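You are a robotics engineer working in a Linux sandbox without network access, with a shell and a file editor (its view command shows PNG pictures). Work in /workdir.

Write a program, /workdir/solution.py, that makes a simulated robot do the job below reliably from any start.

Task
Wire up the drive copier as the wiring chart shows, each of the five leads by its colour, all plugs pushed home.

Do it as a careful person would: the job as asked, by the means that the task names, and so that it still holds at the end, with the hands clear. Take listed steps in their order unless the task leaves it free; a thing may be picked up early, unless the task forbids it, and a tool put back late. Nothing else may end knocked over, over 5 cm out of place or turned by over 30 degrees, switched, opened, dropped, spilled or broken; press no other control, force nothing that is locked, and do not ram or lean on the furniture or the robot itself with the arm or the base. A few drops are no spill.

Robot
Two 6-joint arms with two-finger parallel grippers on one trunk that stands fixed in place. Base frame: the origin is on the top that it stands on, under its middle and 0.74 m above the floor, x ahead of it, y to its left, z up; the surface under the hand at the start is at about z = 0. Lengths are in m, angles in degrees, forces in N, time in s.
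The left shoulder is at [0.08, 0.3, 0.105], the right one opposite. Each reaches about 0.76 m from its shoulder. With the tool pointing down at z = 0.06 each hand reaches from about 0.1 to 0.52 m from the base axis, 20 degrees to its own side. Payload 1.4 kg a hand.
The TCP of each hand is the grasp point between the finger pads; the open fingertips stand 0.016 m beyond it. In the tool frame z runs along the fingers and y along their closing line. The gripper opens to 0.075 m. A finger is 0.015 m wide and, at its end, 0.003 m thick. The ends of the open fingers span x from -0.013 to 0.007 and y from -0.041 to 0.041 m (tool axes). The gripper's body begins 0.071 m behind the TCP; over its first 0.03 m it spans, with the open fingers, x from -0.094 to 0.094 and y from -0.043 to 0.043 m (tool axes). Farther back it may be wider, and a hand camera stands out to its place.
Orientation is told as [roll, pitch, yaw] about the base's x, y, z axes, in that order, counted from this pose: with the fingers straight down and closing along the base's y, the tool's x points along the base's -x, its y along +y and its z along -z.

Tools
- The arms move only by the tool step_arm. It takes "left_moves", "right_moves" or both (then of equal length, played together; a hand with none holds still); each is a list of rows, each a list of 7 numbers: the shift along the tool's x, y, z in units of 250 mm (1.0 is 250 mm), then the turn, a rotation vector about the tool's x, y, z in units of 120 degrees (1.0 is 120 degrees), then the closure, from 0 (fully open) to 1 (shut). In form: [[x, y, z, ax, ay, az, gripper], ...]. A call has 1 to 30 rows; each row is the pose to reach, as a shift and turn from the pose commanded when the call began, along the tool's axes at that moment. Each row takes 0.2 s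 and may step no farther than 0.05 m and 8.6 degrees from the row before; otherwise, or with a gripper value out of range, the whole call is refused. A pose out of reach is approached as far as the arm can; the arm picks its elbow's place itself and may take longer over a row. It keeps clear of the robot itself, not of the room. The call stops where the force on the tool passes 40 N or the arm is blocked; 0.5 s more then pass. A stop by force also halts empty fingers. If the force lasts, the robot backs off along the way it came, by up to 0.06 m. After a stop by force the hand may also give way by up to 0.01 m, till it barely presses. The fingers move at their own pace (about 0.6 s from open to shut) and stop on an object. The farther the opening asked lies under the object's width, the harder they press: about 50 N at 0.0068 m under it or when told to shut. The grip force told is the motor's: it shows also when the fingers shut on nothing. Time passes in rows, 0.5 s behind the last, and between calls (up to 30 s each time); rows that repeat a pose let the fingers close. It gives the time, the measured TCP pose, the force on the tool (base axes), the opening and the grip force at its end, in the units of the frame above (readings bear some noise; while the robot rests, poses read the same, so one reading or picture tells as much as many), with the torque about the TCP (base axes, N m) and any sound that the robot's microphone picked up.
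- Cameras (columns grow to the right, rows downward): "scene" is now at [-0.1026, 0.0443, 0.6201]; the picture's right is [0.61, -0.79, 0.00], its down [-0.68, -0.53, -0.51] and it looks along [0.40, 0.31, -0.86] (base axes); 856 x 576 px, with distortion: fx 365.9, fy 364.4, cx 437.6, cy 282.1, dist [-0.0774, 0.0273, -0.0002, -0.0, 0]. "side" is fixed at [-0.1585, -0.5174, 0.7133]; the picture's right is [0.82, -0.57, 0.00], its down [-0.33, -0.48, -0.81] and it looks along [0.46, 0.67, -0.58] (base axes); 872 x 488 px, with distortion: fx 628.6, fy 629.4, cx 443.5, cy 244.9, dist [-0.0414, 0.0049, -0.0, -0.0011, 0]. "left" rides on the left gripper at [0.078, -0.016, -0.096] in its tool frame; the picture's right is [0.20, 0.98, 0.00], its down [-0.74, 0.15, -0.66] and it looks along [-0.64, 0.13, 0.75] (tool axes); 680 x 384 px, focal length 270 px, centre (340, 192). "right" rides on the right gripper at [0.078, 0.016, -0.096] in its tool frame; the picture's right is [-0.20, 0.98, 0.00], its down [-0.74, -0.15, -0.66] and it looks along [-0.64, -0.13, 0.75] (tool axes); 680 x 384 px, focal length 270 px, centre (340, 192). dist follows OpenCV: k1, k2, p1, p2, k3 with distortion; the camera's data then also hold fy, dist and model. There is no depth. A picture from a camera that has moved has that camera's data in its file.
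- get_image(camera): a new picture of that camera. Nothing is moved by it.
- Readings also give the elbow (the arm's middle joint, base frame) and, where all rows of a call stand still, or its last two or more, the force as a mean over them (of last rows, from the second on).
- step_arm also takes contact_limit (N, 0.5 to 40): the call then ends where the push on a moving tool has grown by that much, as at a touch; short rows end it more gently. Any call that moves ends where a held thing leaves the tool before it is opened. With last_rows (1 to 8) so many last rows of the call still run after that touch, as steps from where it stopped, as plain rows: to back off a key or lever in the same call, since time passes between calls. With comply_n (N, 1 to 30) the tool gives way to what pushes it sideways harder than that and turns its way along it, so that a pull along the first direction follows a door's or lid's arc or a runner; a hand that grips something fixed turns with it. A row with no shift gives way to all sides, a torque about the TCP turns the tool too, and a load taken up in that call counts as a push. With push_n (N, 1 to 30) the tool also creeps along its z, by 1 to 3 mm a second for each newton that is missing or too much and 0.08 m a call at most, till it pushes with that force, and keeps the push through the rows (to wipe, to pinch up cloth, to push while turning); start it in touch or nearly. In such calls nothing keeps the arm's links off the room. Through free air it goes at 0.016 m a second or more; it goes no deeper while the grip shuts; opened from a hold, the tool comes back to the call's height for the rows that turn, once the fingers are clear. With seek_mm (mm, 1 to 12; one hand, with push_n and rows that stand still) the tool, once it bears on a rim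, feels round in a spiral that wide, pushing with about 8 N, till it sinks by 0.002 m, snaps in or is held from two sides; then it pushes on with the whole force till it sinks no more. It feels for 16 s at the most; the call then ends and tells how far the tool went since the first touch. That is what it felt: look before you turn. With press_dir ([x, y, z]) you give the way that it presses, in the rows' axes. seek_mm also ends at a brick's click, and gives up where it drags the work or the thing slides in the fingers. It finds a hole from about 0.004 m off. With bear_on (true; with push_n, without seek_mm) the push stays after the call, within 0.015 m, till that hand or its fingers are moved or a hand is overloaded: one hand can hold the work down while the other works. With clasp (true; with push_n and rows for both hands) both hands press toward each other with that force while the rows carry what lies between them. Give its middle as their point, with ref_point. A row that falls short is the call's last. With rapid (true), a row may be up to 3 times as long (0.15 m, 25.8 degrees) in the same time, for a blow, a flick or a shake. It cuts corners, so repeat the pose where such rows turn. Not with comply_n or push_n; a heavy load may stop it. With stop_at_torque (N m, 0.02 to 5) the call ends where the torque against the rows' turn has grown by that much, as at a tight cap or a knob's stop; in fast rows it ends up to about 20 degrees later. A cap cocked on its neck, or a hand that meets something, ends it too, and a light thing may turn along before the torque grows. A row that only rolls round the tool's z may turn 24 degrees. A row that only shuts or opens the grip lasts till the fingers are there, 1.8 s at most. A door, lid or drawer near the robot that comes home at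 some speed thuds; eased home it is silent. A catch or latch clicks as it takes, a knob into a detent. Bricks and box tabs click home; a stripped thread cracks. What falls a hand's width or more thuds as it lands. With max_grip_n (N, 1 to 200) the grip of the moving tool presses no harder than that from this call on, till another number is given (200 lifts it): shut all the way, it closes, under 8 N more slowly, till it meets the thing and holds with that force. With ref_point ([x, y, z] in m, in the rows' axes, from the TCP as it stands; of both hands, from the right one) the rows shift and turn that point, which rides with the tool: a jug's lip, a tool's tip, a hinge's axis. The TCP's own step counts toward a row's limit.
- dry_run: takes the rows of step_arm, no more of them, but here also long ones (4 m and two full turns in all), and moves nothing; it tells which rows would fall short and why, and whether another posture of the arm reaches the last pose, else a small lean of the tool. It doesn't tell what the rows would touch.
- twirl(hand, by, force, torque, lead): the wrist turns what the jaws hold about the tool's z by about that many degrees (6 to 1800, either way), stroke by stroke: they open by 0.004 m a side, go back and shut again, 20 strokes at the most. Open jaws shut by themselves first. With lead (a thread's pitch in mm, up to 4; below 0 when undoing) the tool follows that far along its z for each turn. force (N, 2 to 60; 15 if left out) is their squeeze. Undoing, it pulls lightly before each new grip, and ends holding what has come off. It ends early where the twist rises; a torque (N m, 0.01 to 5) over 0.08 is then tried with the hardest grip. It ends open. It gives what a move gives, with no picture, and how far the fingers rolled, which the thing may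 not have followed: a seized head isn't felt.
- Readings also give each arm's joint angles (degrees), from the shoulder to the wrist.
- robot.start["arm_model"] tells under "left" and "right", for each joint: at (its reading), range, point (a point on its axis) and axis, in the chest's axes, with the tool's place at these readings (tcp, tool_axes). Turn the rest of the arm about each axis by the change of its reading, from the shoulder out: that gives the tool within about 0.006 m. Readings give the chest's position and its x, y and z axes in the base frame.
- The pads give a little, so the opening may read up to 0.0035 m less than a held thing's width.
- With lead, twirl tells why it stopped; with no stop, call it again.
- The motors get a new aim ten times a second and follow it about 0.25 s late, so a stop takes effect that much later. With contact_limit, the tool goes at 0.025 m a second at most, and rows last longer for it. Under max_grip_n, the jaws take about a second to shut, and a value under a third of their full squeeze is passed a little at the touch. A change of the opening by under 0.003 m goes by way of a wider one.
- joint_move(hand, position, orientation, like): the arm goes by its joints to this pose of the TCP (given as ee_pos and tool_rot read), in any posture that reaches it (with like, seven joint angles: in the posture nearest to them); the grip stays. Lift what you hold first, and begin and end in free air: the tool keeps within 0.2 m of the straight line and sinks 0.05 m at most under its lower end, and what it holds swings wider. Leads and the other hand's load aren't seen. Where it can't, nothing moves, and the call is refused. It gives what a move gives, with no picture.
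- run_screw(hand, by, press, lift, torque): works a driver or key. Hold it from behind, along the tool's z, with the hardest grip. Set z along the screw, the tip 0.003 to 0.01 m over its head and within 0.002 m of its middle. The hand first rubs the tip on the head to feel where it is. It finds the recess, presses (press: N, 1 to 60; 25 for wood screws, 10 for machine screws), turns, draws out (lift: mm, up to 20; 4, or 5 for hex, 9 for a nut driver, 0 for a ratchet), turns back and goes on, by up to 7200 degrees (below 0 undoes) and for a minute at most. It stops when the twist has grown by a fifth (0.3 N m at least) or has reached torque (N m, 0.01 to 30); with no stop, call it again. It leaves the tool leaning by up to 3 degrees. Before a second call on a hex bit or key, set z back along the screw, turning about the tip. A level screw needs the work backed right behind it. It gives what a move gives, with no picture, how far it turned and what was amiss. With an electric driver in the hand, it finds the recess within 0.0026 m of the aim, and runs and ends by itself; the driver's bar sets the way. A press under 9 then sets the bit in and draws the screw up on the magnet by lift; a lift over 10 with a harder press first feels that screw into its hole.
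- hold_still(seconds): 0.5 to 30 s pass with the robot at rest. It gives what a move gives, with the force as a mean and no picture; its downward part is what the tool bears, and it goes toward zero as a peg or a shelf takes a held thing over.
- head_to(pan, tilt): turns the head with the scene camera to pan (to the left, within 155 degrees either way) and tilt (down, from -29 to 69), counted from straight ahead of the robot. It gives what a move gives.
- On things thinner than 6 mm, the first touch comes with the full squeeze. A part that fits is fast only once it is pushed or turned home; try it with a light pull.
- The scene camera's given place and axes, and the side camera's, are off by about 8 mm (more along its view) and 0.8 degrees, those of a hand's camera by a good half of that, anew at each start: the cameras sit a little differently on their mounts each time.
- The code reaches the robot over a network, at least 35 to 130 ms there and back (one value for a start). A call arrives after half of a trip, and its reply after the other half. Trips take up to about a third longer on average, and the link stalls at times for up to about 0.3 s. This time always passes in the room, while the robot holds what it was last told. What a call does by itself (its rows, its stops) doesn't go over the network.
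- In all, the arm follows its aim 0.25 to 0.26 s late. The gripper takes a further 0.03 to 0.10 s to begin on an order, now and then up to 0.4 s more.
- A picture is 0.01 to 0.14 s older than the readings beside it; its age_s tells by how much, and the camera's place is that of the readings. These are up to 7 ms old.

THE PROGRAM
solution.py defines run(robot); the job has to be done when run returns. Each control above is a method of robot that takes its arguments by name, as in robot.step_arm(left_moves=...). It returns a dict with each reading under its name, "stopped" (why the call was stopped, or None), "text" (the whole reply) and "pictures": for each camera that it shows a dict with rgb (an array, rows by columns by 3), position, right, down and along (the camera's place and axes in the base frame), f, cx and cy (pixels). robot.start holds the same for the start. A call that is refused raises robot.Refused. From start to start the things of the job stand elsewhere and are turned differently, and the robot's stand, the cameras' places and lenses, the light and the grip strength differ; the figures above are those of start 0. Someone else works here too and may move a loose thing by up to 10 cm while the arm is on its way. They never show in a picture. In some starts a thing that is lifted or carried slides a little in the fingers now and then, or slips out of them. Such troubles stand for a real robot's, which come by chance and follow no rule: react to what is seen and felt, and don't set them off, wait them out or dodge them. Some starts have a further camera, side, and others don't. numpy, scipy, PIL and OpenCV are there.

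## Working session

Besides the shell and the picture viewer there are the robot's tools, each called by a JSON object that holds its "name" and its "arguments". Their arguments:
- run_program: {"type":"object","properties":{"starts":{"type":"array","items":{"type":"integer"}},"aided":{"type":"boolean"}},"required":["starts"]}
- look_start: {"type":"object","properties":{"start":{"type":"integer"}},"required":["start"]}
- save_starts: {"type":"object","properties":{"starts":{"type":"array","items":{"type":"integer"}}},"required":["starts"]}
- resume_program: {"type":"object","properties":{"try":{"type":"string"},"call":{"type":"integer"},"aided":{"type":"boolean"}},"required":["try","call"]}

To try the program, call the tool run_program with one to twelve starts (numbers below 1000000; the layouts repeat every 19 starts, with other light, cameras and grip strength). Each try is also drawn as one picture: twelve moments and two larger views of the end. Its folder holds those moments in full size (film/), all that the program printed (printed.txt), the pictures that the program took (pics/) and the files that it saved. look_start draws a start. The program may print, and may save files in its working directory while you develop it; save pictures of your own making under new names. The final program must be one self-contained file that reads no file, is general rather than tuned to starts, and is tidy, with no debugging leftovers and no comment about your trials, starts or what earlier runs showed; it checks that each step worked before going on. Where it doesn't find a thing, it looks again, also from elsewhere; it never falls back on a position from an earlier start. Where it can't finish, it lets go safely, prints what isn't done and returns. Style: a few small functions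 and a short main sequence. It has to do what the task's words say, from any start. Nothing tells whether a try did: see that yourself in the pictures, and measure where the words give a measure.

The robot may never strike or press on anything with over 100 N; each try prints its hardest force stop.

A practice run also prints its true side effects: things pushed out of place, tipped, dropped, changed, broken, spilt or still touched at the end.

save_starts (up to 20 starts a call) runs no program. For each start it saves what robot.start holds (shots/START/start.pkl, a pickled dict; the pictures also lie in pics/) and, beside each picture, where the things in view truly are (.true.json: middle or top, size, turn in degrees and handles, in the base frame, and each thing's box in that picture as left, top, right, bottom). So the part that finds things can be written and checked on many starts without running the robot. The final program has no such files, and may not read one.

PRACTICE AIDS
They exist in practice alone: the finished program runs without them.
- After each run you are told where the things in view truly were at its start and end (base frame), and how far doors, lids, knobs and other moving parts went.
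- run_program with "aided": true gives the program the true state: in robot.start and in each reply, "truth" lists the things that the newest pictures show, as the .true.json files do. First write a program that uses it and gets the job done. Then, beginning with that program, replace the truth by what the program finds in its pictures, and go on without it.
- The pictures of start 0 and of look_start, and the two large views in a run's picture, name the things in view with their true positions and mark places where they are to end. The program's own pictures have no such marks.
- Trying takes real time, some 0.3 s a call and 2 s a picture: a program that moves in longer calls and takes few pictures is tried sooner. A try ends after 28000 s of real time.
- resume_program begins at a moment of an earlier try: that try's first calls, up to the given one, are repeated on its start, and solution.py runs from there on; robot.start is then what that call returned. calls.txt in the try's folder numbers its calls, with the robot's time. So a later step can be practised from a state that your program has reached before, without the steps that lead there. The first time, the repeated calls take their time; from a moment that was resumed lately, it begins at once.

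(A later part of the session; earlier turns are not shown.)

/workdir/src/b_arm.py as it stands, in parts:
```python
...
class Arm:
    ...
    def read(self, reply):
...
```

```bash
cd /workdir && cat src/e_motion.py src/f_pick.py
```

```text
# ---------------------------------------------------------------- moving about

WALL = 0.074  # the room between the first socket and the wall
LANE = -0.11  # the free way along the row, between the boxes and the arm's base
BOX_HEIGHT = 0.075
HOVER = 0.045
# The corners of the fingers, the gripper's body and the camera, in the hand's frame.
GRIPPER = apply(inv(TOOL_TO_HAND), MM * np.array([
    *product((0,), (-16, 16), (10,)), *product((7,), (-31, 31), (-38,)),
    *product((-30, 30), (-43, 43), (-71,)), *product((60, 96), (-41, 9), (-80, -115))]))


def past_wall(arm, sockets, hand):
    """How far the wrist's housing or the gripper would stand beyond the wall."""
    joints = arm.solve(hand)
    if joints is None:
        return np.inf
    axes, points = arm.hinges(inv(sockets.row) @ arm.base @ arm.links(joints + arm.offsets))
    housing = points[4, 1] + 0.0475 * axes[4, 1] + 0.031 * np.sqrt(1 - axes[4, 1] ** 2)
    return max(housing, apply(inv(sockets.row) @ hand, GRIPPER)[:, 1].max()) - WALL


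def is_clear(arm, sockets, hand):
    x, y, z = apply(inv(sockets.row) @ hand, GRIPPER).T
    in_boxes = (x > -2 * MM) & (z < BOX_HEIGHT) & (y > HOLES[-1, 1] - 0.05)
    return not in_boxes.any() and past_wall(arm, sockets, hand) <= 0


def coordinates(arm, hand):
    """Position, yaw, pitch and roll, with the yaw as near to the arm's bearing as can be."""
    bearing = np.degrees(np.arctan2(*(hand[:3, 3] - arm.points[0])[1::-1]))
    yaw, pitch, roll = angles(hand)
    return np.r_[hand[:3, 3], (yaw - bearing + 180) % 360 - 180 + bearing, pitch, roll]


def travel(arm, sockets, goal):
    """Take the hand up, along the lane and down to a pose."""
    first, last = (coordinates(arm, raised(hand, max(0, HOVER - hand[2, 3]))) for hand in (arm.hand, goal))
    distance = norm(last[:2] - first[:2])
    route = []
    for share in np.linspace(0, 1, 2 + int(max(distance / 0.045, abs(last[3] - first[3]) / 15))):
        here = first + share * (last - first)
        swerve = min(1, 4 * share, 4 - 4 * share) * np.clip(distance / 0.1 - 0.7, 0, 1)
        here[:3] += sockets.row[:3, 0] * swerve * (LANE - apply(inv(sockets.row), here[:3])[0])
        excess = past_wall(arm, sockets, pose(here[:3], *here[3:]))
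        if excess < np.inf:
            route.append(pose(here[:3] - sockets.row[:3, 1] * max(0, excess + 0.05 * min(share, 1 - share)), *here[3:]))
    if route and not arm.in_step:
        arm.move(route[0])
        arm.restart(raised(route[0], 0.01))
    arm.move(*route, goal)


# ---------------------------------------------------------------- taking a plug

# Where the hand goes to look over the table: x, y and yaw. The first four show nearly all of it.
LOOKOUTS = [pose([x, y, 0.11], yaw, LEAN) for x, y, yaw in (
    (0.2, 0.18, -60), (0.17, 0.14, 20), (0.2, 0.46, 20), (0.26, 0.46, 120), (0.17, 0.46, 40), (0.2, 0.18, -80),
    (0.17, 0.46, -20), (0.23, 0.18, -20), (0.29, 0.54, 70), (0.29, 0.2, -75), (0.23, 0.34, -70))]
GRIP_BACK = 6 * MM  # the fingertips hold a plug this far behind the middle of its body
GRIP_HEIGHT = 3.5 * MM


def loose_plugs(view, colour, sockets):
    found = spot_plugs(view, colour, sockets)
    D.log("spot", colour, [(round(float(s), 2), *(apply(inv(sockets.row), p[:3, 3])[:2] * 1e3 + [400, 620]).round().tolist(), round(heading(p))) for s, p in found if s > 1.3])  #D
    found.sort(key=lambda each: -each[0])
    return [plug for score, plug in found if score > 1.8 and (inv(sockets.row) @ plug)[0, 3] < -15 * MM][:2]


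def nearest(plugs, place):
    return min(plugs, key=lambda plug: norm(plug[:3, 3] - place))


def look_from(arm, sockets, hand):
    travel(arm, sockets, hand)
    return sockets.locate(arm.look())


def find_plug(arm, sockets, colour, place):
    """Look over the table for the loose plug of this colour that is nearest to a place."""
    def awkwardness(lookout):
        x, y, _ = apply(inv(lookout @ pose(pitch=-LEAN)), place)
        return np.hypot(x - 0.03, y) + 0.2 * (x < -0.03) + 0.1 * (x > 0.06 and abs(y) < 0.05)

    arm.opening, plugs = 2 * MM, []
    for lookout in sorted(LOOKOUTS, key=awkwardness):
        plugs += loose_plugs(look_from(arm, sockets, lookout), colour, sockets)
        if any(norm(plug[:3, 3] - place) < 0.18 for plug in plugs):
            break
    if not plugs:
        raise Trouble(f"no loose {colour} plug is in sight")
    return nearest(plugs, place)


def plan_grasp(arm, sockets, plug):
    """The hand's pose on a plug: leaning and from behind, as the sockets need it, or else in any way that has room."""
    spot = pose([*plug[:2, 3], GRIP_HEIGHT], heading(plug)) @ pose([-GRIP_BACK, 0, 0])
    for flip, pitch, turn in product((0, 180), (0, 18, 35, 50), (0, 10, -10, 20, -20)):
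        hand = spot @ pose(yaw=flip + turn) @ pose([-pitch / 7 * MM, 0, 0], pitch=pitch)
        if is_clear(arm, sockets, hand) and arm.reaches(raised(hand, HOVER), hand):
            D.log("grasp", flip, pitch, turn)  #D
            return hand, turn
    raise Trouble("the plug is out of reach")


def lower(arm, hand):
    """Bring the hand down to a pose, ever more slowly."""
    arm.move(*(raised(hand, height * MM) for height in (20, 10, 6, 3, 0)), stride=10)


def grasp(arm, colour, hand, plug):
    """Lower the open fingers round a plug and shut them."""
    lower(arm, hand)
    arm.settle(hand, [1.5, 1.5, 0.7], tries=3)
    D.log("at", difference(hand, arm.hand), D.tr(colour))  #D
    squeeze = SHAPE[colour][0, 1] - arm.grip(0)
    D.log("gripped", squeeze * 1e3)  #D
    if not -MM < squeeze < 4 * MM:
        arm.look()  #D
        raise Trouble("the fingers did not close on the plug alone")
    arm.held = inv(arm.hand) @ plug
    arm.held[1, 3] = 0


def pick(arm, sockets, colour, plug):
    """Grasp a loose plug, and draw it back from under any cable that lies across it."""
    for _ in range(4):
        hand, turn = plan_grasp(arm, sockets, plug)
        arm.opening = SHAPE[colour][0, 1] + (7 + abs(turn) / 4) * MM
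        plugs = loose_plugs(look_from(arm, sockets, raised(hand, HOVER)), colour, sockets)
        if not plugs:
            raise Trouble("the plug is no longer there")
        expected, plug = plug, nearest(plugs, plug[:3, 3])
        if abs(difference(expected, plug)).max() < 15:
            break
    else:
        raise Trouble("the plug is not where it seemed to be")
    hand, turn = plan_grasp(arm, sockets, plug)
    grasp(arm, colour, hand, plug @ pose(yaw=turn))
    back = pose([0, 0, 3 * MM] - plug[:3, 0] * 0.035) @ hand
    if is_clear(arm, sockets, back) and arm.reaches(back):
        arm.move(raised(hand, 2 * MM), back, stride=12)


def release(arm):
    arm.held = None
    arm.grip(arm.reply["left_opening"] + 9 * MM)
    arm.move(raised(arm.hand, 0.03), stride=12)


def set_down(arm, sockets, colour):
    """Lay the held plug on a free spot of the mat where it can be grasped from behind. Gives its pose there."""
    along = np.clip(apply(inv(sockets.row), arm.hand[:3, 3])[1], -0.45, -0.08)
    start = apply(sockets.row, [LANE - 0.02, along, SHAPE[colour][0, 2] / 2 + MM])
    yaws = sorted(range(-90, 91, 15), key=lambda yaw: abs(yaw - heading(arm.hand @ arm.held) / 2))
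    yaw = next((yaw for yaw in yaws if is_clear(arm, sockets, pose(start, yaw) @ inv(arm.held))), None)
    if yaw is None:
        raise Trouble("there is no room to lay the plug down")
    view = look_from(arm, sockets, raised(pose(start, yaw) @ inv(arm.held), HOVER))
    places = apply(sockets.row, TABLE)
    bare = Match.read(colour_map(view, "mat", sockets.mat) * view.unhidden(), np.float32(view.project(places)))
    away = norm(places - start, axis=2)
    merit = np.minimum(ndimage.distance_transform_edt(bare > 0.3, 2 * MM), 0.028) - away / 5 - (away > 0.05)
    plug = pose([*places[np.unravel_index(merit.argmax(), merit.shape)][:2], start[2]], yaw)
    D.log("set down", plug[:3, 3] * 1e3, yaw, merit.max())  #D
    travel(arm, sockets, raised(plug @ inv(arm.held), HOVER))
    lower(arm, plug @ inv(arm.held))
    release(arm)
    return plug


def take(arm, sockets, colour, plug):
    """Grasp a plug so that it can be plugged in, moving it first if need be."""
    for _ in range(3):
        pick(arm, sockets, colour, plug)
        if abs(angles(arm.held)).max() < 8:
            return
        plug = set_down(arm, sockets, colour)
    raise Trouble("the plug cannot be grasped from behind")
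```

```bash
cd /workdir && cat src/g_insert.py src/z_main.py; cat dev/sum.py dev/dbg.py dev/build.py dev/lg.sh
```

```text
# ---------------------------------------------------------------- plugging in

STANDOFF = 13 * MM


def tip_of(colour):
    body, nose = SHAPE[colour][:, 0]
    return pose([body / 2 + nose, 0, 0])


def entry(arm, sockets, index):
    """A socket's mouth, tilted as far as the wrist needs to keep off the wall."""
    mouths = [sockets.mouth(index) @ pose(yaw=tilt / 2, roll=tilt) for tilt in np.arange(0, 5.1, 0.5)]
    return next((mouth for mouth in mouths if past_wall(arm, sockets, mouth @ pose([-0.042, 0, 0])) < -MM), mouths[-1])


def sight_tip(arm, sockets, colour):
    """The pose of the held plug's tip, counted from the hand's pose as it reads."""
    view = sockets.locate(arm.look())
    if view.opening < SHAPE[colour][0, 1] - 4 * MM:
        raise Trouble("the plug has slipped out")
    match = Match(view, colour, sockets.mat, held=True)
    seen = best_pose(match.fine, arm.held, [3, 0.3, 2, 3, 2.5, 0.5], pull=0.004)
    D.log("held", difference(arm.held, seen), match.fine(seen[None])[0], D.tr(colour))  #D
    return inv(arm.hand) @ view.hand @ seen @ tip_of(colour)


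def push(arm, mouth, tip, depth, force):
    """Push the held plug into a socket, and ease off again."""
    try:
        arm.press(mouth @ pose([depth, 0, 0]) @ inv(tip), mouth[:3, 3], mouth[:3, 0],
                  [*np.linspace(8, force, 5), force, force / 2, 3, 1])
    except Trouble as stop:
        if "blocked" not in str(stop):
            raise


def try_socket(arm, sockets, colour, mouth, tip):
    """Press the tip lightly on a socket's mouth and, if it goes in, push until the plug snaps home."""
    arm.snapped = False
    arm.press(mouth @ pose([MM, 0, 0]) @ inv(tip), mouth[:3, 3], mouth[:3, 0], [2, 5, 8, 11])
    for force in (18, 25):
        seen = difference(mouth, arm.hand @ sight_tip(arm, sockets, colour))
        D.log("pressed", difference(mouth, arm.hand @ tip)[:3], "seen", seen)  #D
        if arm.snapped or seen[0] - norm(seen[1:3]) < (0 if force < 20 else 2):
            break
        push(arm, mouth, tip, SHAPE[colour][1, 0], force)
        D.log("pushed", force, arm.snapped, difference(mouth, arm.hand @ tip)[:3])  #D
        if arm.snapped:
            break
    return arm.snapped


def plug_in(arm, sockets, index):
    colour, mouth = CHART[index], entry(arm, sockets, index)
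    travel(arm, sockets, mouth @ pose([-1.5 * STANDOFF, 0, 0]) @ inv(arm.held @ tip_of(colour)))
    D.state(arm=arm, sockets=sockets, held=arm.held, index=index)  #D
    aim = np.zeros(3)
    for height in (0, 0, 1.3, -1.3, 0, 2.5, -2.5):
        tip = sight_tip(arm, sockets, colour)
        if abs(angles(tip)).max() > 10 or tip[0, 3] < SHAPE[colour][1, 0] + 13 * MM:
            raise Trouble("the plug has slid in the fingers")
        tip[:3, :3] = motion(difference(np.eye(4), tip) / 2)[:3, :3]
        target = raised(mouth, height * MM)
        for _ in range(5):
            back, front = (target @ pose(aim - [gap, 0, 0]) @ inv(tip) for gap in (STANDOFF, 0))
            arm.move(back, front, stride=6)
            miss = difference(target, arm.hand @ tip)[:3]
            aim = np.clip(aim - 0.5 * miss * [0, MM, MM], -4 * MM, 4 * MM)
            D.log("approach", miss, aim * 1e3)  #D
            if norm(miss[1:]) < 1.5:
                break
        if norm(miss[1:]) > 4:
            raise Trouble("something holds the hand back")
        if try_socket(arm, sockets, colour, target, tip):
            release(arm)
            return
        arm.move(back, stride=12)
    raise Trouble("the plug does not go into its socket")


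def sight_plug(arm, sockets, index):
    """The pose of the plug in a socket, or None if there is none."""
    colour, arm.opening = CHART[index], 2 * MM
    above = sockets.mouth(max(index, 1)) @ pose([-0.035, 0, 0.05], pitch=15)
    match = Match(look_from(arm, sockets, above), colour, sockets.mat)
    start = sockets.mouth(index) @ pose([-SHAPE[colour][0, 0] / 2 - 2 * MM, 0, 0])
    plug = best_pose(match.rough, start, [3, 0.3, 0.3, 20 if SHAPE[colour] is POWER else 2, 2, 1.5], pull=0.004)
    plug = best_pose(match.fine, plug, [1.5, 0.2, 0.2, 3, 1, 1], pull=0.004)
    edges, core, _, _ = match.terms(plug[None])
    D.log("inspect", index, difference(start, plug) - [2, 0, 0, 0, 0, 0], edges, core)  #D
    return plug if edges > 0.42 and core > 0.8 else None


def make_fast(arm, sockets, index):
    """Look at a socket, and push its plug home if it stands out. Tells whether the plug is home."""
    colour, mouth = CHART[index], entry(arm, sockets, index)
    (length, width, height), (depth, _, _) = SHAPE[colour]
    for pushes_left in (2, 1, 0):
        plug = sight_plug(arm, sockets, index)
        if plug is None:
            return False
        middle = (inv(mouth) @ plug)[0, 3]
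        if middle + length / 2 > -2.3 * MM:
            return True
        if pushes_left:
            D.log("NOTE push again", index)  #D
            hand = mouth @ pose([middle - GRIP_BACK, 0, GRIP_HEIGHT - MM - height / 2])
            arm.opening = width + 9 * MM
            travel(arm, sockets, raised(hand, 0.03))
            grasp(arm, colour, hand, mouth @ pose([middle, 0, 0]))
            push(arm, mouth, arm.held @ tip_of(colour), depth, 22)
            release(arm)
    return False


# ---------------------------------------------------------------- the job

def survey(arm, sockets):
    """For each socket, where the plug for it lies: of a lead's two plugs, the left one goes into the left socket."""
    seen = {colour: [] for colour in SHAPE}
    for lookout in LOOKOUTS[:4]:
        view = look_from(arm, sockets, lookout)
        for colour, places in seen.items():
            places += [plug[:3, 3] for plug in loose_plugs(view, colour, sockets)]
    places = []
    for index, colour in enumerate(CHART):
        side = apply(sockets.row, [LANE, 0 if index == CHART.index(colour) else HOLES[-1, 1], 0])
        places.append(min([place for place in seen[colour] if norm(place - side) < 0.25], default=side, key=lambda place: norm(place - side)))
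    return np.array(places)


def work_order(sockets, places):
    """The leads that lie nearest to the boxes, and those that belong farthest to the right, come first, so that
    their loops do not catch the others. Of each lead, that end comes first which least disturbs the other."""
    x = apply(inv(sockets.row), places)[:, 0]
    ends = [[index for index, each in enumerate(CHART) if each == colour] for colour in SHAPE]
    order = []
    for left, right in sorted(ends, key=lambda pair: -x[pair].mean() - SOCKET_SPACING[pair].mean() / 5):
        drags = norm(places[right] - sockets.mouth(left)[:3, 3]) > 0.42
        order += [right, left] if drags else [left, right]
    return order


def let_go(arm, sockets, colour):
    """After a mishap, lay down what the hand holds and lift it clear."""
    with suppress(Trouble):
        if arm.held is not None and arm.reply["left_opening"] > 3 * MM:
            arm.move(arm.hand @ pose([-STANDOFF, 0, 0]), stride=8)
            set_down(arm, sockets, colour)
    with suppress(Trouble):
        if arm.held is not None or arm.hand[2, 3] < HOVER - 0.02:
            release(arm)


def is_home(arm, sockets, index):
    try:
        return make_fast(arm, sockets, index)
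    except Trouble as trouble:
        D.log("TROUBLE", trouble)  #D
        let_go(arm, sockets, CHART[index])
        return False


def connect(arm, sockets, index, place):
    """Bring the loose plug that lies near a place to its socket."""
    colour = CHART[index]
    for _ in range(3):
        D.log("=========", index, colour, arm.lag, arm.sag)  #D
        D.state(arm=arm, sockets=sockets, index=index, place=place)  #D
        try:
            take(arm, sockets, colour, find_plug(arm, sockets, colour, place))
            plug_in(arm, sockets, index)
            return
        except Trouble as trouble:
            D.log("TROUBLE", trouble)  #D
            if arm.held is not None:
                place = arm.hand[:3, 3]
            let_go(arm, sockets, colour)
            if is_home(arm, sockets, index) or "in sight" in str(trouble):
                return


def run(robot):
    arm = Arm(robot)
    undone = range(len(CHART))
    try:
        prepare(arm)
        sockets = Sockets(arm)
        places = survey(arm, sockets)
        undone = order = work_order(sockets, places)
        for _ in range(2):
            for index in undone:
                connect(arm, sockets, index, places[index])
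            undone = sorted((index for index in range(len(CHART)) if not is_home(arm, sockets, index)), key=order.index)
            if not undone:
                break
        travel(arm, sockets, sockets.row @ pose([LANE - 0.03, -0.3, 0.12], 0, 25))
    except (Trouble, robot.Refused) as trouble:
        print(f"Stopped: {trouble}")
    for index in undone:
        print(f"Not done: the {CHART[index]} plug is not home in socket {index + 1} from the left.")
import sys,glob,re
for run in sorted(glob.glob(f'/workdir/runs/{sys.argv[1]}'),key=lambda s:(s.split('_start')[0],int(s.split('start')[-1]))):
    o=''; notes=[]
    for l in open(run+'/log.txt'):
        m=re.match(r'\[(\d+)s c(\d+) v(-?\d+)\] (\S+) ?(.*)',l)
        if not m: continue
        t,c,v,k,r=m.groups()
        if k.startswith('===='): o+=' |'+r.split()[0]+':'; cur=r.split()[0]; first=True
        elif k=='approach': o+='a'
        elif k=='pressed': o+='p'
        elif k=='pushed': o+='H' if 'True' in r else 'h'
        elif k=='gripped': o+='G'
        elif k=='set': o+='D'
        elif k=='TROUBLE': o+='!'; notes.append(f'   {cur} c{c} v{v} {r[:90]}')
        elif k=='!!' and r!="['heard: snap']": notes.append(f'   c{c} v{v} {r[:130]}')
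        elif k in('REFUSED','NOTE'): notes.append(f'   c{c} v{v} {k} {r[:130]}')
    print(run.split('/')[-1],f'{t}s c{c}',o); print(*notes,sep='\n') if notes else 0
    pr=open(run+'/printed.txt').read().strip()
    if pr: print('   >>',pr[-400:])
"""development-only logging"""
import pickle, numpy as np, os, time, sys
np.set_printoptions(precision=2,suppress=True,linewidth=220)
terms=[]; robot=None; nview=0; calls=0; now=0; out=None; truth=None
def log(*a):
    a=[round(float(x),4) if isinstance(x,(float,np.floating)) else x for x in a]
    if out: print(f'[{now:.0f}s c{calls} v{nview-1}]',*a,file=out,flush=True)
    elif not os.environ.get('QUIET'): print(*a)
def view(v):
    global nview
    v.n=nview
    if out: os.makedirs('v',exist_ok=True); pickle.dump(dict(v.__dict__,truth=truth),open(f'v/{nview}.pkl','wb'))
    nview+=1
def sent(a):
    c=a.invert(a.command,a.joints)
    pickle.dump(dict(call=calls,cmd=c,q=a.joints,F=a.reply['left_contact_force'],M=a.reply['left_moment'],command=a.command,tool=a.tool,opening=a.reply['left_opening']),open('sent.pkl','ab'))
def sents(run):
    f=open(run+'/sent.pkl','rb'); o=[]
    while True:
        try: o.append(pickle.load(f))
        except EOFError: return o
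def pack(o):
    if isinstance(o,list): return [pack(x) for x in o]
    if isinstance(o,dict): return {k:pack(x) for k,x in o.items()}
    if hasattr(o,'__dict__'): return ('OBJ',type(o).__name__,pack({k:v for k,v in o.__dict__.items() if k!='robot'}))
    return o
def unpack(o,g):
    if isinstance(o,list): return [unpack(x,g) for x in o]
    if isinstance(o,dict): return {k:unpack(x,g) for k,x in o.items()}
    if isinstance(o,tuple) and len(o)==3 and isinstance(o[0],str) and o[0]=='OBJ':
        x=object.__new__(g[o[1]]); x.__dict__.update(unpack(o[2],g)); return x
    return o
def state(**k):
    if out: pickle.dump(pack(k),open(f'state{calls}.pkl','wb')); log('STATE',calls)
def load(path,g): return unpack(pickle.load(open(path,'rb')),g)
def shot(name,cam='scene'):
    import cv2
    cv2.imwrite(f'{name}.png',robot.get_image(camera=cam)['pictures'][cam]['rgb'][...,::-1])
def true(colour):
    return [t for t in truth or [] if t['name'].startswith(colour) and 'plug' in t['name']]
def tr(colour): return ' '.join('(%.0f,%.0f,%.0f|%d,%d,h%.0f)'%(*(np.array(t['centre'])*1e3),t['yaw'],t['tilt'],np.diff(t['foot_top_z'])[0]*1e3) for t in true(colour))
class Proxy:
    def __init__(s,r):
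        global robot,out,truth
        s.r=r; s.start=r.start; s.Refused=r.Refused; robot=s; out=open('log.txt','w'); s.f=open('replies.txt','w'); truth=r.start.get('truth')
    def __getattr__(s,n):
        def call(**k):
            global calls,now,truth
            try: r=getattr(s.r,n)(**k)
            except s.Refused as e: log('REFUSED',n,e); raise
            calls+=1; now=r.get('time',now); truth=r.get('truth',truth)
            if n!='get_image':
                extra=[l for l in r['text'].split('\n') if not l.startswith(('time','left_','right_','chest','head pan','left joints allow','right joints allow','stops so far'))]
                print(calls,now,n,{a:(b if 'moves' not in a else len(b)) for a,b in k.items()},*[r.get('left_'+x) for x in ('ee_pos','tool_rot','contact_force','opening','grip_force','joint angles')],extra,file=s.f,flush=True)
                if extra and n!='dry_run': log('!!',extra)
            return r
        return call
import glob,sys,re
src=''.join(open(f).read() for f in sorted(glob.glob('/workdir/src/[a-z]_*.py')))
head="import sys; sys.path.insert(0,'/workdir/dev'); import dbg as D\n"
open('/workdir/dev/sol.py','w').write(head+src)
mode=sys.argv[1] if len(sys.argv)>1 else 'dev'
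if mode=='release':
    out=''.join(l for l in src.splitlines(True) if not l.rstrip().endswith('#D'))
else:
    out=head+src+(open(mode).read() if mode!='dev' else '')+"\n_run=run\ndef run(robot):\n    _run(D.Proxy(robot))\n"
open('/workdir/solution.py','w').write(out)
#!/bin/bash
# lg.sh run c0 c1 [exclude]
awk -v a=$2 -v b=$3 '{c=substr($2,2)+0; if(c>=a&&c<=b)print}' /workdir/runs/$1/log.txt | grep -v -E "${4:-locate|STATE}" | sed -E 's/^\[[0-9]+s /[/; s/ +/ /g' | cut -c1-170
```

```bash
cd /workdir && python3 - <<'E'
s=open('dev/sum.py').read()
s=s.replace("""elif k=='!!' and r!="['heard: snap']": notes.append(f'   c{c} v{v} {r[:130]}')""","""elif k=='!!':
            items=[x for x in eval(r) if x!='heard: snap']
            hp=[x for x in items if x.startswith('hardest press')]
            items=[x for x in items if not x.startswith('hardest press') or x!=lasthp]
            if hp: lasthp=hp[0]
            if items: notes.append(f'   c{c} v{v} {str(items)[:120]}')""")
s=s.replace("o=''; notes=[]","o=''; notes=[]; lasthp=None")
s=s.replace("print(*notes,sep='\\n') if notes else 0","print(*notes[:N],sep='\\n') if notes[:N] else 0\n    if len(notes)>N: print('   ...',len(notes)-N,'more')")
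s=s.replace("import sys,glob,re","import sys,glob,re\nN=int(sys.argv[2]) if len(sys.argv)>2 else 8")
s=s.replace("pr[-400:]","pr[-200:]")
open('dev/sum.py','w').write(s)
E
python3 dev/sum.py '019*' 6; awk '$1>=46 && $1<=58' runs/019_start33/replies.txt | cut -c1-420
```

```text
019_start19 395s c275  |7:GapH |9:GapH |3:GapH |4:GapH |6:GaapapapapH |8:GapH |1:GapH |2:GapH |5:GapH |0:GapaapH
019_start27 444s c370  |7:GapH |9:GapH |3:GaapH |4:GaaapH |6:GapapH |8:GapH |5:GDGaaapH |0:GaapH |1:GaapH |2:GDGapH
   c192 v46 ["left hand out of reach, approached as far as the arm can: row 4 (row 4: the arm would meet the robot's body; short by 
019_start30 952s c632  |7:GaapH |9:GaaaapH |3:GapH |4:Gaaaaa!D |4:GaaaapH |6:Gaapapapapa!D |6:Gaaaaa!D |6:G!D |8:G! |8:G! |8:G! |1:G! |1:G! |1:G! |2:! |5:! |5:! |5:! |0:Gaaaaa!D |0:G! |0:GaaaaapaaaaapaapaphpHG |9:GaaaaapapapapaaaaaphpaaphpH |6:GaapaaphpH |8:Gaaaaa!D! |8:
   4 c113 v33 something holds the hand back
   c139 v38 ['heard: pop']
   c184 v50 ['stopped in row 4 (left hand): the arm was blocked; the commanded pose is now the measured one']
   6 c184 v50 stopped in row 4 (left hand): the arm was blocked; the commanded pose is now the measured 
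   c188 v50 ["left hand out of reach, approached as far as the arm can: row 6 (row 6: the arm would meet the robot's body; short by 
   c190 v51 ["left hand out of reach, approached as far as the arm can: row 2 (row 2: the arm would meet the robot's body; short by 
   ... 32 more
   >> the left.
Not done: the black plug is not home in socket 2 from the left.
Not done: the black plug is not home in socket 3 from the left.
Not done: the blue plug is not home in socket 6 from the left.
019_start32 601s c422  |7:GaapH |9:GapH |1:GaapH |2:GaaaapaapaapaaaapaaapH |3:GapH |4:GapH |6:GapapH |8:GapH |5:GapH |0:GapH |7:G! |7:G! |7:GaaapH |9:GaaaapapaapHG
   c112 v34 ['heard: pop, pop']
   7 c307 v84 the fingers did not close on the plug alone
   7 c327 v90 the fingers did not close on the plug alone
   c401 v110 NOTE push again 4
019_start33 1272s c1133  |7:Gaa!D |7:G!D |7:G!D |9:G! |9:G! |9:G! |3:G! |3:G! |3:G! |4:G! |4:G! |4:G! |6:G! |6:G! |6:G! |8:! |8:! |8:! |5:! |5:Gaaaaa!D |5:! |0:! |1:! |1:G! |1:! |2:! |7:! |7:! |7:GaaapaapaaaapaaaphphapH |9:GaapH |3:GaaapH |4:! |4:! |4:! |6:! |6:! |6:! |8:! |8:! |8:! |5:GD! |5:G! |5:! |0:! |0:G! |0:G! |1:! |2:! |2:G! |2:!
   c50 v20 ['stopped in row 4 (left hand): the arm was blocked; the commanded pose is now the measured one']
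   7 c50 v20 stopped in row 4 (left hand): the arm was blocked; the commanded pose is now the measured 
   c54 v20 ["left hand out of reach, approached as far as the arm can: row 5 (row 5: the arm would meet the robot's body; short by 
   7 c76 v25 the plug has slid in the fingers
   7 c100 v30 the plug has slid in the fingers
   9 c123 v36 the fingers did not close on the plug alone
   ... 193 more
   >> the left.
Not done: the blue plug is not home in socket 1 from the left.
Not done: the black plug is not home in socket 2 from the left.
Not done: the black plug is not home in socket 3 from the left.
019_start36 454s c303  |7:GapH |9:GapH |3:GapH |4:GapH |6:GapH |8:GapH |2:GapH |1:! |1:! |1:! |5:GapH |0:GapH |1:! |1:! |1:!
   1 c177 v50 the plug is out of reach
   1 c183 v53 the plug is out of reach
   1 c189 v56 the plug is out of reach
   c258 v78 ['stopped in row 8 (left hand): the force on the tool passed its limit at 40 N (the readings are from after the stop); t
   1 c258 v78 stopped in row 8 (left hand): the force on the tool passed its limit at 40 N (the readings
   c271 v82 ['stopped in row 9 (left hand): the force on the tool passed its limit at 40 N (the readings are from after the stop); t
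   ... 2 more
   >> Not done: the black plug is not home in socket 2 from the left.
46 66.1 step_arm {'left_moves': 18} [0.3435, 0.3233, 0.0454] [4.6, -38.2, -1.6] [-1.1, 0.1, 1.0] 0.0138 54.0 [-3.2, -18.6, 0.0, 144.4, 15.9, 91.6, -3.8] []
48 67.9 step_arm {'left_moves': 5} [0.358, 0.3222, 0.0426] [4.1, -37.7, -1.5] [-1.0, 0.0, 0.0] 0.0138 53.7 [-3.0, -14.2, 0.0, 141.8, 14.6, 91.4, -3.5] []
49 70.0 step_arm {'left_moves': 8} [0.3597, 0.3227, 0.0447] [4.1, -38.1, -1.6] [-3.1, 0.8, -0.7] 0.0138 53.8 [-3.1, -14.3, 0.0, 141.6, 14.5, 91.2, -3.7] []
50 71.9 step_arm {'left_moves': 4} [0.3647, 0.3237, 0.0444] [4.0, -39.1, -1.5] [0.9, -0.9, -2.1] 0.0138 53.8 [-3.4, -13.7, 0.0, 141.6, 12.9, 90.9, -3.8] ['stopped in row 4 (left hand): the arm was blocked; the commanded pose is now the measured one']
51 73.0 step_arm {'left_moves': 3} [0.355, 0.3244, 0.0447] [4.1, -39.9, -1.4] [1.6, -1.1, -0.2] 0.0138 54.3 [-3.7, -16.8, 0.0, 144.1, 12.6, 90.8, -3.9] []
52 74.0 step_arm {'left_moves': 2} [0.3555, 0.3244, 0.0683] [4.3, -40.3, -1.5] [-1.1, -1.2, -2.0] 0.0138 54.5 [-3.6, -19.3, 0.0, 140.2, 18.6, 91.0, -3.9] []
53 74.8 joint_move {'hand': 'left', 'position': [0.3548844463444043, 0.32369128655366397, 0.07817285380990957], 'like': [-3.545492260704471, -19.833458627239693, 0.0, 138.0861512373317, 21.660273368907756, 90.81920489261769, -3.8955615056637574], 'orientation': [4.0861345427531, -39.91390627899622, -1.5323625139669164]} [0.3524, 0.3241, 0.0723] [4.1, -39.1, -1.5] [0.3, -0.1, -1.3] 0.0138 54.1 [-3.6, -19.4, 0.0, 138.8
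54 76.3 step_arm {'left_moves': 7} [0.28, 0.3269, 0.0702] [4.6, -38.7, -0.6] [-0.5, 0.3, -0.2] 0.0138 53.4 [-5.5, -38.9, 0.0, 148.5, 31.5, 90.7, -4.8] ["left hand out of reach, approached as far as the arm can: row 5 (row 5: the arm would meet the robot's body; short by 0.005 m and 0.0 degrees)"]
56 78.0 step_arm {'left_moves': 5} [0.2841, 0.3746, 0.0639] [5.3, -36.8, -0.9] [0.1, -1.2, -1.5] 0.0138 54.0 [-20.7, -32.3, 0.0, 146.5, 29.4, 82.3, -17.3] []
57 80.2 step_arm {'left_moves': 8} [0.2869, 0.3762, 0.0255] [5.6, -37.6, -1.1] [0.6, -0.1, 3.8] 0.0138 54.5 [-20.8, -28.8, 0.0, 154.5, 17.1, 82.1, -17.4] []
58 81.6 step_arm {'left_moves': 4} [0.2857, 0.3748, 0.0229] [5.2, -37.2, -1.0] [0.0, 0.3, 2.3] 0.0227 0.3 [-20.8, -28.5, 0.0, 154.7, 17.0, 82.0, -17.3] []
```

```bash
cd /workdir && cat src/c_calib.py src/d_plugs.py
```

```text
# ---------------------------------------------------------------- calibration

def edge_points(view, edges, camera, count):
    """Pixels along 3D edges, and the edges' normals in the picture."""
    share = np.linspace(0.15, 0.85, count)[:, None]
    pixels = view.project(edges[:, :1] * (1 - share) + edges[:, 1:] * share, camera)
    along = pixels[:, -1] - pixels[:, 0]
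    normals = along[:, ::-1] * [1, -1] / np.maximum(norm(along, axis=1, keepdims=True), 1e-9)
    return pixels.reshape(-1, 2), normals.repeat(count, 0)


def values_at(image, pixels):
    return ndimage.map_coordinates(image, [pixels[..., 1], pixels[..., 0]], order=1, mode="nearest")


def steepest_rise(image, pixels, normals, reach):
    """Where the image rises most along each normal, and by how much."""
    steps = np.arange(-reach - 1, reach + 1.1, 0.25)
    profile = values_at(image, pixels[:, None] + normals[:, None] * steps[:, None])
    rise = ndimage.gaussian_filter1d(profile[:, 8:] - profile[:, :-8], 1.5, mode="nearest")
    return pixels + normals * steps[4 + rise.argmax(1), None], rise.max(1)


def fit_mount(views):
    """How the camera sits on the hand, from the outline of the dark fingers."""
    view = views[0]
    image = ndimage.gaussian_filter(np.mean([each.rgb.max(2) for each in views], 0), 0.6)
    finger = FINGER_EDGES + [0, view.opening / 2, 0]
    edges = apply(inv(TOOL_TO_HAND), np.r_[finger, finger[:, ::-1] * [1, -1, 1]])

    def outline(change):
        return edge_points(view, edges, view.mount @ motion(change), 10)

    def contrast(change):
        pixels, normals = outline(change)
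        return np.minimum(values_at(image, pixels + 3 * normals) - values_at(image, pixels - 3 * normals), 20).sum()

    shifts = product(np.arange(-13.5, 14, 1.5), range(-12, 13, 2), range(-21, 22, 3), [0], [0], [0])
    change = np.array(max(shifts, key=contrast), float)
    for reach in (4, 2, 1.5):
        pixels, normals = outline(change)
        found, _ = steepest_rise(image, pixels, normals, reach)
        change = least_squares(lambda x: np.r_[tame(((outline(x)[0] - found) * normals).sum(1) / 0.4),
                                               x[:3] / 5, x[3:] / 0.25], change).x
    D.log("mount", change)  #D
    return view.mount @ motion(change)


# ---------------------------------------------------------------- the sockets

# The row's frame lies on the table under the first socket, with x into the boxes.
HOLES = np.c_[0 * SOCKET_SPACING, -SOCKET_SPACING, 0 * SOCKET_SPACING + SOCKET_HEIGHT]
CELL = 0.5 * MM
FRONTS = np.dstack(np.broadcast_arrays(0, np.arange(0.05, -0.5, -CELL), np.arange(0.065, -0.01, -CELL)[:, None]))
HOLE_CELLS = np.int32(((FRONTS[0, 0] - HOLES)[:, :0:-1] / CELL).round())


def flatten(view, row):
    """The boxes' fronts as seen head-on, and where they are in sight."""
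    colours, seen = view.sample(apply(row, FRONTS))
    return np.float32(colours.mean(2) + colours.max(2)) / 2, seen


def summit(scores):
    """The row and column of the highest score, to a fraction of a cell."""
    row, column = np.unravel_index(scores[1:-1, 1:-1].argmax(), np.subtract(scores.shape, 2)) + np.ones(2, int)
    lines = scores[row - 1:row + 2, column], scores[row, column - 1:column + 2]
    return np.add([row, column], [np.clip((c - a) / max(4 * b - 2 * a - 2 * c, 1e-6), -1, 1) for a, b, c in lines])


def around(cell, rows, columns):
    return np.s_[cell[0] - rows:cell[0] + rows + 1, cell[1] - columns:cell[1] + columns + 1]


def front_points(cells):
    return FRONTS[0, 0] - np.c_[np.zeros(len(cells)), np.reshape(cells, (-1, 2))[:, ::-1]] * CELL


def hole_scores(image, seen, colour):
    """How much each place looks like the dark hole for this colour's plug."""
    z, y = np.mgrid[-14:15, -19:20] * CELL
    _, width, height = SHAPE[colour][1] + MM
    hole = np.hypot(y, z) <= width / 2 if SHAPE[colour] is POWER else (abs(y) <= width / 2) & (abs(z) <= height / 2)
    scores = cv2.matchTemplate(image, ndimage.gaussian_filter(1 - np.float32(hole), 1), cv2.TM_CCOEFF_NORMED)
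    return np.pad(scores, ((14, 14), (19, 19))).clip(0) * ndimage.minimum_filter(seen, hole.shape)


def sight_holes(view, row):
    """The holes' pixels near where the row is expected, and how well each one matches."""
    image, seen = flatten(view, row)
    scores = [hole_scores(image, seen, colour) for colour in CHART]
    pattern = sum(ndimage.maximum_filter(each[around(cell, 50, 50)], 9) ** 3 for each, cell in zip(scores, HOLE_CELLS))
    cells = HOLE_CELLS + np.int32(summit(ndimage.gaussian_filter(pattern, 2))) - 50
    windows = [each[around(cell, 10, 10)] for each, cell in zip(scores, cells)]
    cells = cells + np.array([summit(window) for window in windows]) - 10
    return view.project(apply(row, front_points(cells))), np.array([window.max() for window in windows])


def dark_spots(view):
    """How much each pixel looks like the middle of a small dark spot."""
    shade = np.log(view.rgb.max(2) + 10.0)
    yy, xy, xx = (ndimage.gaussian_filter(shade, 2, order) for order in ((2, 0), (1, 1), (0, 2)))
    return np.sqrt((xx * yy - xy ** 2).clip(0)) * (xx > 0) * view.unhidden()


def find_row(view):
    """Look for dark spots that are spaced like the sockets. Gives the row's frame as this view has it, or None."""
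    spots = dark_spots(view)
    nearby = ndimage.gaussian_filter(np.sqrt(ndimage.maximum_filter(spots, 5)), 1)
    peaks = np.argwhere(spots == ndimage.maximum_filter(spots, 7))
    eye = view.camera[:3, 3]
    places = view.on_level(peaks[np.argsort(-spots[tuple(peaks.T)])[:120], ::-1], SOCKET_HEIGHT) - eye
    places = places[norm(places, axis=1) < 0.7]
    guesses = []
    for (left, right), slant in product(((1, 8), (2, 7), (3, 9), (0, 5), (2, 8)), np.arange(0.85, 1.16, 0.03)):
        span = (places[None] * slant - places[:, None]) / (SOCKET_SPACING[right] - SOCKET_SPACING[left])
        scale = norm(span, axis=2)
        pairs = np.nonzero((abs(scale - 1.05) < 0.3) & (span[..., 1] < -0.5))
        holes = places[pairs[0], None] + span[pairs][:, None] * (SOCKET_SPACING - SOCKET_SPACING[left])[:, None]
        guesses.append(eye + holes / scale[pairs][:, None, None])
    guesses = np.vstack(guesses)
    for holes in guesses[np.argsort(-values_at(nearby, view.project(guesses)).sum(1))[:20]]:
        x, y, z = (holes[0] - holes[-1]) / SOCKET_SPACING[-1]
        row = pose(holes[0], np.degrees(np.arctan2(-x, y)), roll=np.degrees(np.arcsin(z))) @ pose(-HOLES[0])
        if np.sum(sight_holes(view, row)[1] > 0.7) >= 8:
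            return row
    return None


JOINT_DOUBT = np.array([0.01, 0.7, 0.7, 3, 1.5, 2])  # how far off the joints may read, in degrees
JOINT_SLACK = np.array([0.07, 0.07, 0.07, 0.15, 0.15, 0.15])  # and how much that changes between poses
HAND_DOUBT = np.array([0.8, 0.6, 0.8, 0.25, 0.25, 0.25])


def calibrate(arm, row, sightings):
    """Fit the arm's corrections to the holes as seen in several views. Gives the row's frame."""
    def correct(x):
        arm.offsets, arm.to_hand = x[:6] * JOINT_DOUBT, TOOL_TO_HAND @ motion(x[6:12] * HAND_DOUBT)
        arm.base = pose([0, 0, x[12] * 5 * MM])
        for (view, _, _), slack in zip(sightings, x[16:].reshape(-1, 6)):
            view.hand = arm.hand_at(view.joints + slack * JOINT_SLACK)
        return pose([*row[:2, 3] + x[13:15] / 10, 0], heading(row) + x[15] * 20)

    def residuals(x):
        holes = apply(correct(x), HOLES)
        misses = np.vstack([(view.project(holes) - pixels)[scores > 0.75] for view, pixels, scores in sightings])
        return np.r_[x, 4 * misses.ravel() / (1 + 4 * misses.ravel() ** 2) ** 0.25]

    fit = least_squares(residuals, np.zeros(16 + 6 * len(sightings)), ftol=1e-4)
    D.log("calib", len(sightings), arm.offsets, fit.x[6:12] * HAND_DOUBT, arm.base[2, 3] * 1e3, row[:2, 3] * 1e3, heading(row), "slack", fit.x[16:].std(), "px", fit.fun[len(fit.x):].std() / 4)  #D
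    return correct(fit.x)


class Sockets:
    """The row of sockets: where it is, and what the boxes' fronts look like."""

    def __init__(self, arm):
        self.row, sightings = self.search(arm), []
        stations = [(-0.1, -0.27, 0.13, 10, 0), (-0.04, -0.44, 0.09, 20, 0), (-0.04, -0.36, 0.08, -10, 0),
                    (-0.07, -0.33, 0.05, 0, 30), (-0.04, -0.2, 0.08, 10, 0), (-0.04, -0.04, 0.08, -15, 0),
                    (-0.07, -0.08, 0.05, 0, 30), (-0.09, -0.14, 0.05, 45, 0), (-0.09, -0.3, 0.05, -40, 0)]
        for station in [None] + stations:
            if station:
                arm.move(self.row @ pose(station[:3], *station[3:]))
            view = arm.look()
            sightings.append((view, *sight_holes(view, self.row)))
            if len(sightings) in (1, 2, 3, 5, len(stations) + 1):
                self.row = calibrate(arm, self.row, sightings)
        images, weights = np.swapaxes([flatten(view, self.row) for view, _, _ in sightings], 0, 1)
        weights = ndimage.gaussian_filter(ndimage.minimum_filter(weights, (1, 13, 13)), (0, 2, 2))
        weights /= [norm(apply(self.row, FRONTS) - view.camera[:3, 3], axis=2) ** 4 for view, _, _ in sightings]
        self.fronts = np.float32(np.average(images, 0, weights + 1e-9))
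        lettering = np.zeros(self.fronts.shape, np.uint8)
        lettering[20:100, 60:-60] = 1
        corners = cv2.goodFeaturesToTrack(np.log(self.fronts + 10), 70, 0.03, 14, mask=lettering, blockSize=13)
        self.landmarks = np.int32(corners[:, 0, ::-1])
        colours, seen = sightings[0][0].sample(apply(self.row, TABLE))
        self.mat = np.median(tints(colours[seen]), 0)

    @staticmethod
    def search(arm):
        for position, yaw in product([(0.28, 0.4, 0.12), (0.24, 0.34, 0.13), (0.24, 0.46, 0.13)], (0, -20, 20)):
            arm.move(pose(position, yaw))
            row = find_row(arm.look())
            if row is not None:
                return row
        raise Trouble("the sockets are not in sight")

    def mouth(self, index):
        return self.row @ pose(HOLES[index])

    def locate(self, view):
        """Correct a view's pose by the holes and labels that it shows. Gives the view."""
        image, seen = flatten(view, self.row)
        cells, shifts = [], []
        for cell in self.landmarks:
            if seen[around(cell, 9, 12)].all():
                scores = cv2.matchTemplate(image[around(cell, 19, 22)], self.fronts[around(cell, 9, 12)], cv2.TM_CCOEFF_NORMED)
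                if scores.max() > 0.8:
                    cells.append(cell)
                    shifts.append(summit(scores) - 10)
        if len(cells) >= 4:
            points = apply(self.row, front_points(cells))
            pixels = view.project(apply(self.row, front_points(np.add(cells, shifts))))
            fit = least_squares(lambda x: np.r_[x[:3] / 0.8, x[3:] / 0.25, 2 * tame(
                (view.project(points, view.hand @ motion(x) @ view.mount) - pixels).ravel() / 0.5)], np.zeros(6))
            view.hand = view.hand @ motion(fit.x)
            D.log("locate", len(cells), fit.x, np.median(abs(fit.fun[6:])) / 4)  #D
        return view


def prepare(arm):
    """Find how the camera sits on the hand, then close the fingers for a freer view."""
    arm.move(pose([0.24, 0.43, 0.12], 30, 30))
    arm.restart(pose([0.22, 0.45, 0.12], 40, 30))
    views = [arm.look()]
    for position, yaw in (((0.22, 0.4, 0.1), 10), ((0.22, 0.33, 0.1), -20)):
        arm.move(pose(position, yaw, 30))
        views.append(arm.look())
    arm.mount, arm.opening = fit_mount(views), 2 * MM


# ---------------------------------------------------------------- seeing the plugs

# Each colour's palest and deepest tint: log red/green and log blue/green, less the mat's.
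TINTS = {"red": ((0.75, -0.03), (1.6, -0.15)), "yellow": ((0.38, -0.55), (0.5, -1.9)),
         "green": ((0.02, -0.15), (-0.75, -0.55)), "blue": ((0.1, 0.28), (-0.45, 0.68)),
         "black": ((0.22, 0), (0.3, 0)), "mat": ((-0.06, 0), (0.05, 0))}
TABLE = np.dstack(np.broadcast_arrays(np.arange(-0.38, -0.012, 0.002), np.arange(-0.66, 0.07, 0.002)[:, None], 0))
# The edges of a cube: the two faces that meet in each, and points along it.
EDGE_FACES = np.array([np.insert(signs, axis, 0) for axis in range(3) for signs in product((-1, 1), repeat=2)])
EDGE_POINTS = (EDGE_FACES[:, None] + (EDGE_FACES == 0)[:, None] * np.linspace(-0.72, 0.72, 7)[:, None]) / 2
CORE_POINTS = np.array(list(product((-0.35, 0, 0.35), (-0.3, 0.3), (-0.3, 0.3))))
RING = np.array([[np.cos(angle), np.sin(angle), 0] for angle in np.radians(range(0, 360, 10))])
TAIL_POINTS = np.outer(np.arange(-20, -36, -3), [MM, 0, 0])


def tints(rgb):
    shade = np.log(rgb + np.float32(8))
    return shade[..., ::2] - shade[..., 1:2]


def colour_map(view, colour, mat):
    """How much each pixel looks like a lead of this colour, from 0 to 1."""
    rgb = cv2.GaussianBlur(np.float32(view.rgb), (0, 0), 0.7)
    tint, (pale, deep) = tints(rgb) - mat, np.float32(TINTS[colour])
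    nearest = pale + ((tint - pale) @ (deep - pale) / norm(deep - pale) ** 2).clip(0, 1)[..., None] * (deep - pale)
    likeness = 1.5 - norm(tint - nearest, axis=2) / (0.05 + 0.25 * norm(nearest, axis=2))
    if colour == "black":
        shade = np.log(rgb.max(2) + 8)
        likeness = np.minimum(likeness, cv2.morphologyEx(shade, cv2.MORPH_BLACKHAT, np.ones((61, 61))) / 0.35)
    return np.float32(likeness.clip(0, 1))


def motions(vectors):
    frames = np.tile(np.eye(4), (len(vectors), 1, 1))
    frames[:, :3, :3], frames[:, :3, 3] = Rotation.from_rotvec(vectors[:, 3:], degrees=True).as_matrix(), vectors[:, :3] * MM
    return frames


def best_pose(rate, start, spread, pull=0.0, rounds=14):
    """The pose that is rated best, searched within about spread (mm, degrees) of start and pulled toward it."""
    chance = np.random.default_rng(0)
    free = np.flatnonzero(spread)
    axes = np.diag(spread)[free]
    mean, covariance = np.zeros(len(free)), np.eye(len(free))
    for count in [900] + [250] * rounds:
        trials = chance.multivariate_normal(mean, covariance, count)
        best = trials[np.argsort(pull * (trials ** 2).sum(1) - rate(start @ motions(trials @ axes)))[:25]]
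        mean, covariance = best.mean(0), 0.25 * covariance + 0.85 * np.cov(best.T)
    return start @ motion(best[:5].mean(0) @ axes)


class Match:
    """Rates poses of a plug by how well its body fits a view. A held plug's poses are in the hand's frame."""

    def __init__(self, view, colour, mat, held=False):
        self.view, self.size = view, SHAPE[colour][0] - 0.6 * MM
        self.camera = view.mount if held else view.camera
        self.rgb = cv2.GaussianBlur(np.float32(view.rgb), (0, 0), 0.6)
        self.likeness = colour_map(view, colour, mat) * (1 if held else view.unhidden())
        self.in_sight = ~(held & (EDGE_FACES[:, 1] < 0) & (EDGE_FACES[:, 0] >= 0))

    def pixels(self, poses, points):
        placed = points.reshape(-1, 3) @ poses[:, :3, :3].swapaxes(1, 2) + poses[:, None, :3, 3]
        return np.float32(self.view.project(placed, self.camera)).reshape(-1, *points.shape[:-1], 2)

    @staticmethod
    def read(image, pixels):
        values = cv2.remap(image, pixels.reshape(len(pixels), -1, 2), None, cv2.INTER_LINEAR)
        return values.reshape(pixels.shape[:-1] + image.shape[2:])

    def terms(self, poses):
        """From 0 to 1: how sharp the edges are, and the lead's colour inside the body, around it and behind it."""
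        edges, core = self.pixels(poses, EDGE_POINTS * self.size), self.pixels(poses, CORE_POINTS * self.size)
        normals = (edges[:, :, -1] - edges[:, :, 0])[..., ::-1] * np.float32([1, -1])
        lengths = norm(normals, axis=2) + 1e-6
        outward = np.sign((normals * (edges[:, :, 3] - core.mean(1, keepdims=True))).sum(2))
        normals = (normals * (outward / lengths)[..., None])[:, :, None]
        eye = np.einsum("nij,ni->nj", poses[:, :3, :3], self.camera[:3, 3] - poses[:, :3, 3])
        faces_seen = (EDGE_FACES * eye[:, None] > self.size / 2).sum(2) * self.in_sight
        step = norm(self.read(self.rgb, edges + 0.8 * normals) - self.read(self.rgb, edges - 0.8 * normals), axis=3)
        return (np.average((step / (step + 15)).mean(2), 1, lengths * np.choose(faces_seen, [1e-6, 1, 0.5])),
                self.read(self.likeness, core).mean(1),
                np.average(self.read(self.likeness, edges + 2.5 * normals).mean(2), 1, lengths * (faces_seen == 1) + 1e-6),
                self.read(self.likeness, self.pixels(poses, TAIL_POINTS)).mean(1))

    def rough(self, poses):
        return np.dot([1, 1, -1, 0.5], self.terms(poses))

    def fine(self, poses):
        return np.dot([1, 0.3, -0.3, 0], self.terms(poses))


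def spot_plugs(view, colour, sockets):
    """The plugs of this colour that a view shows lying on the table, as (score, pose)."""
    match = Match(view, colour, sockets.mat)
    places = apply(sockets.row, TABLE + [0, 0, SHAPE[colour][0, 2] / 2])
    bulk = ndimage.gaussian_filter(match.read(match.likeness, np.float32(view.project(places))), 2.5)
    bulk *= norm(places - view.camera[:3, 3], axis=2) < 2.3 * view.camera[2, 3]
    peaks = np.nonzero((bulk == ndimage.maximum_filter(bulk, 15)) & (bulk > 0.45))
    ground = colour_map(view, "mat", sockets.mat) - match.likeness
    found = []
    for place in places[peaks][np.argsort(-bulk[peaks])[:12]]:
        if match.read(ground, match.pixels(pose(place)[None], RING * 28 * MM)).mean() < 0.15:
            continue
        plugs = np.array([best_pose(match.rough, pose(place, yaw), [4, 4, 0, 0, 0, 30], rounds=4) for yaw in (0, 90, 180, 270)])
        plug = best_pose(match.rough, plugs[match.rough(plugs).argmax()], [9, 1.5, 0, 0, 0, 6], rounds=4)
        plug = best_pose(match.fine, plug, [1.5, 1, 0, 0, 0, 4], rounds=5)[None]
        if match.read(view.unhidden(1), match.pixels(plug, EDGE_POINTS * match.size * 1.2)).mean() > 0.97:
            found.append((match.rough(plug)[0] + match.read(ground, match.pixels(plug, RING * 24 * MM)).mean() / 2, plug[0]))
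            D.terms.append(np.ravel(match.terms(plug)))  #D
    return found
```

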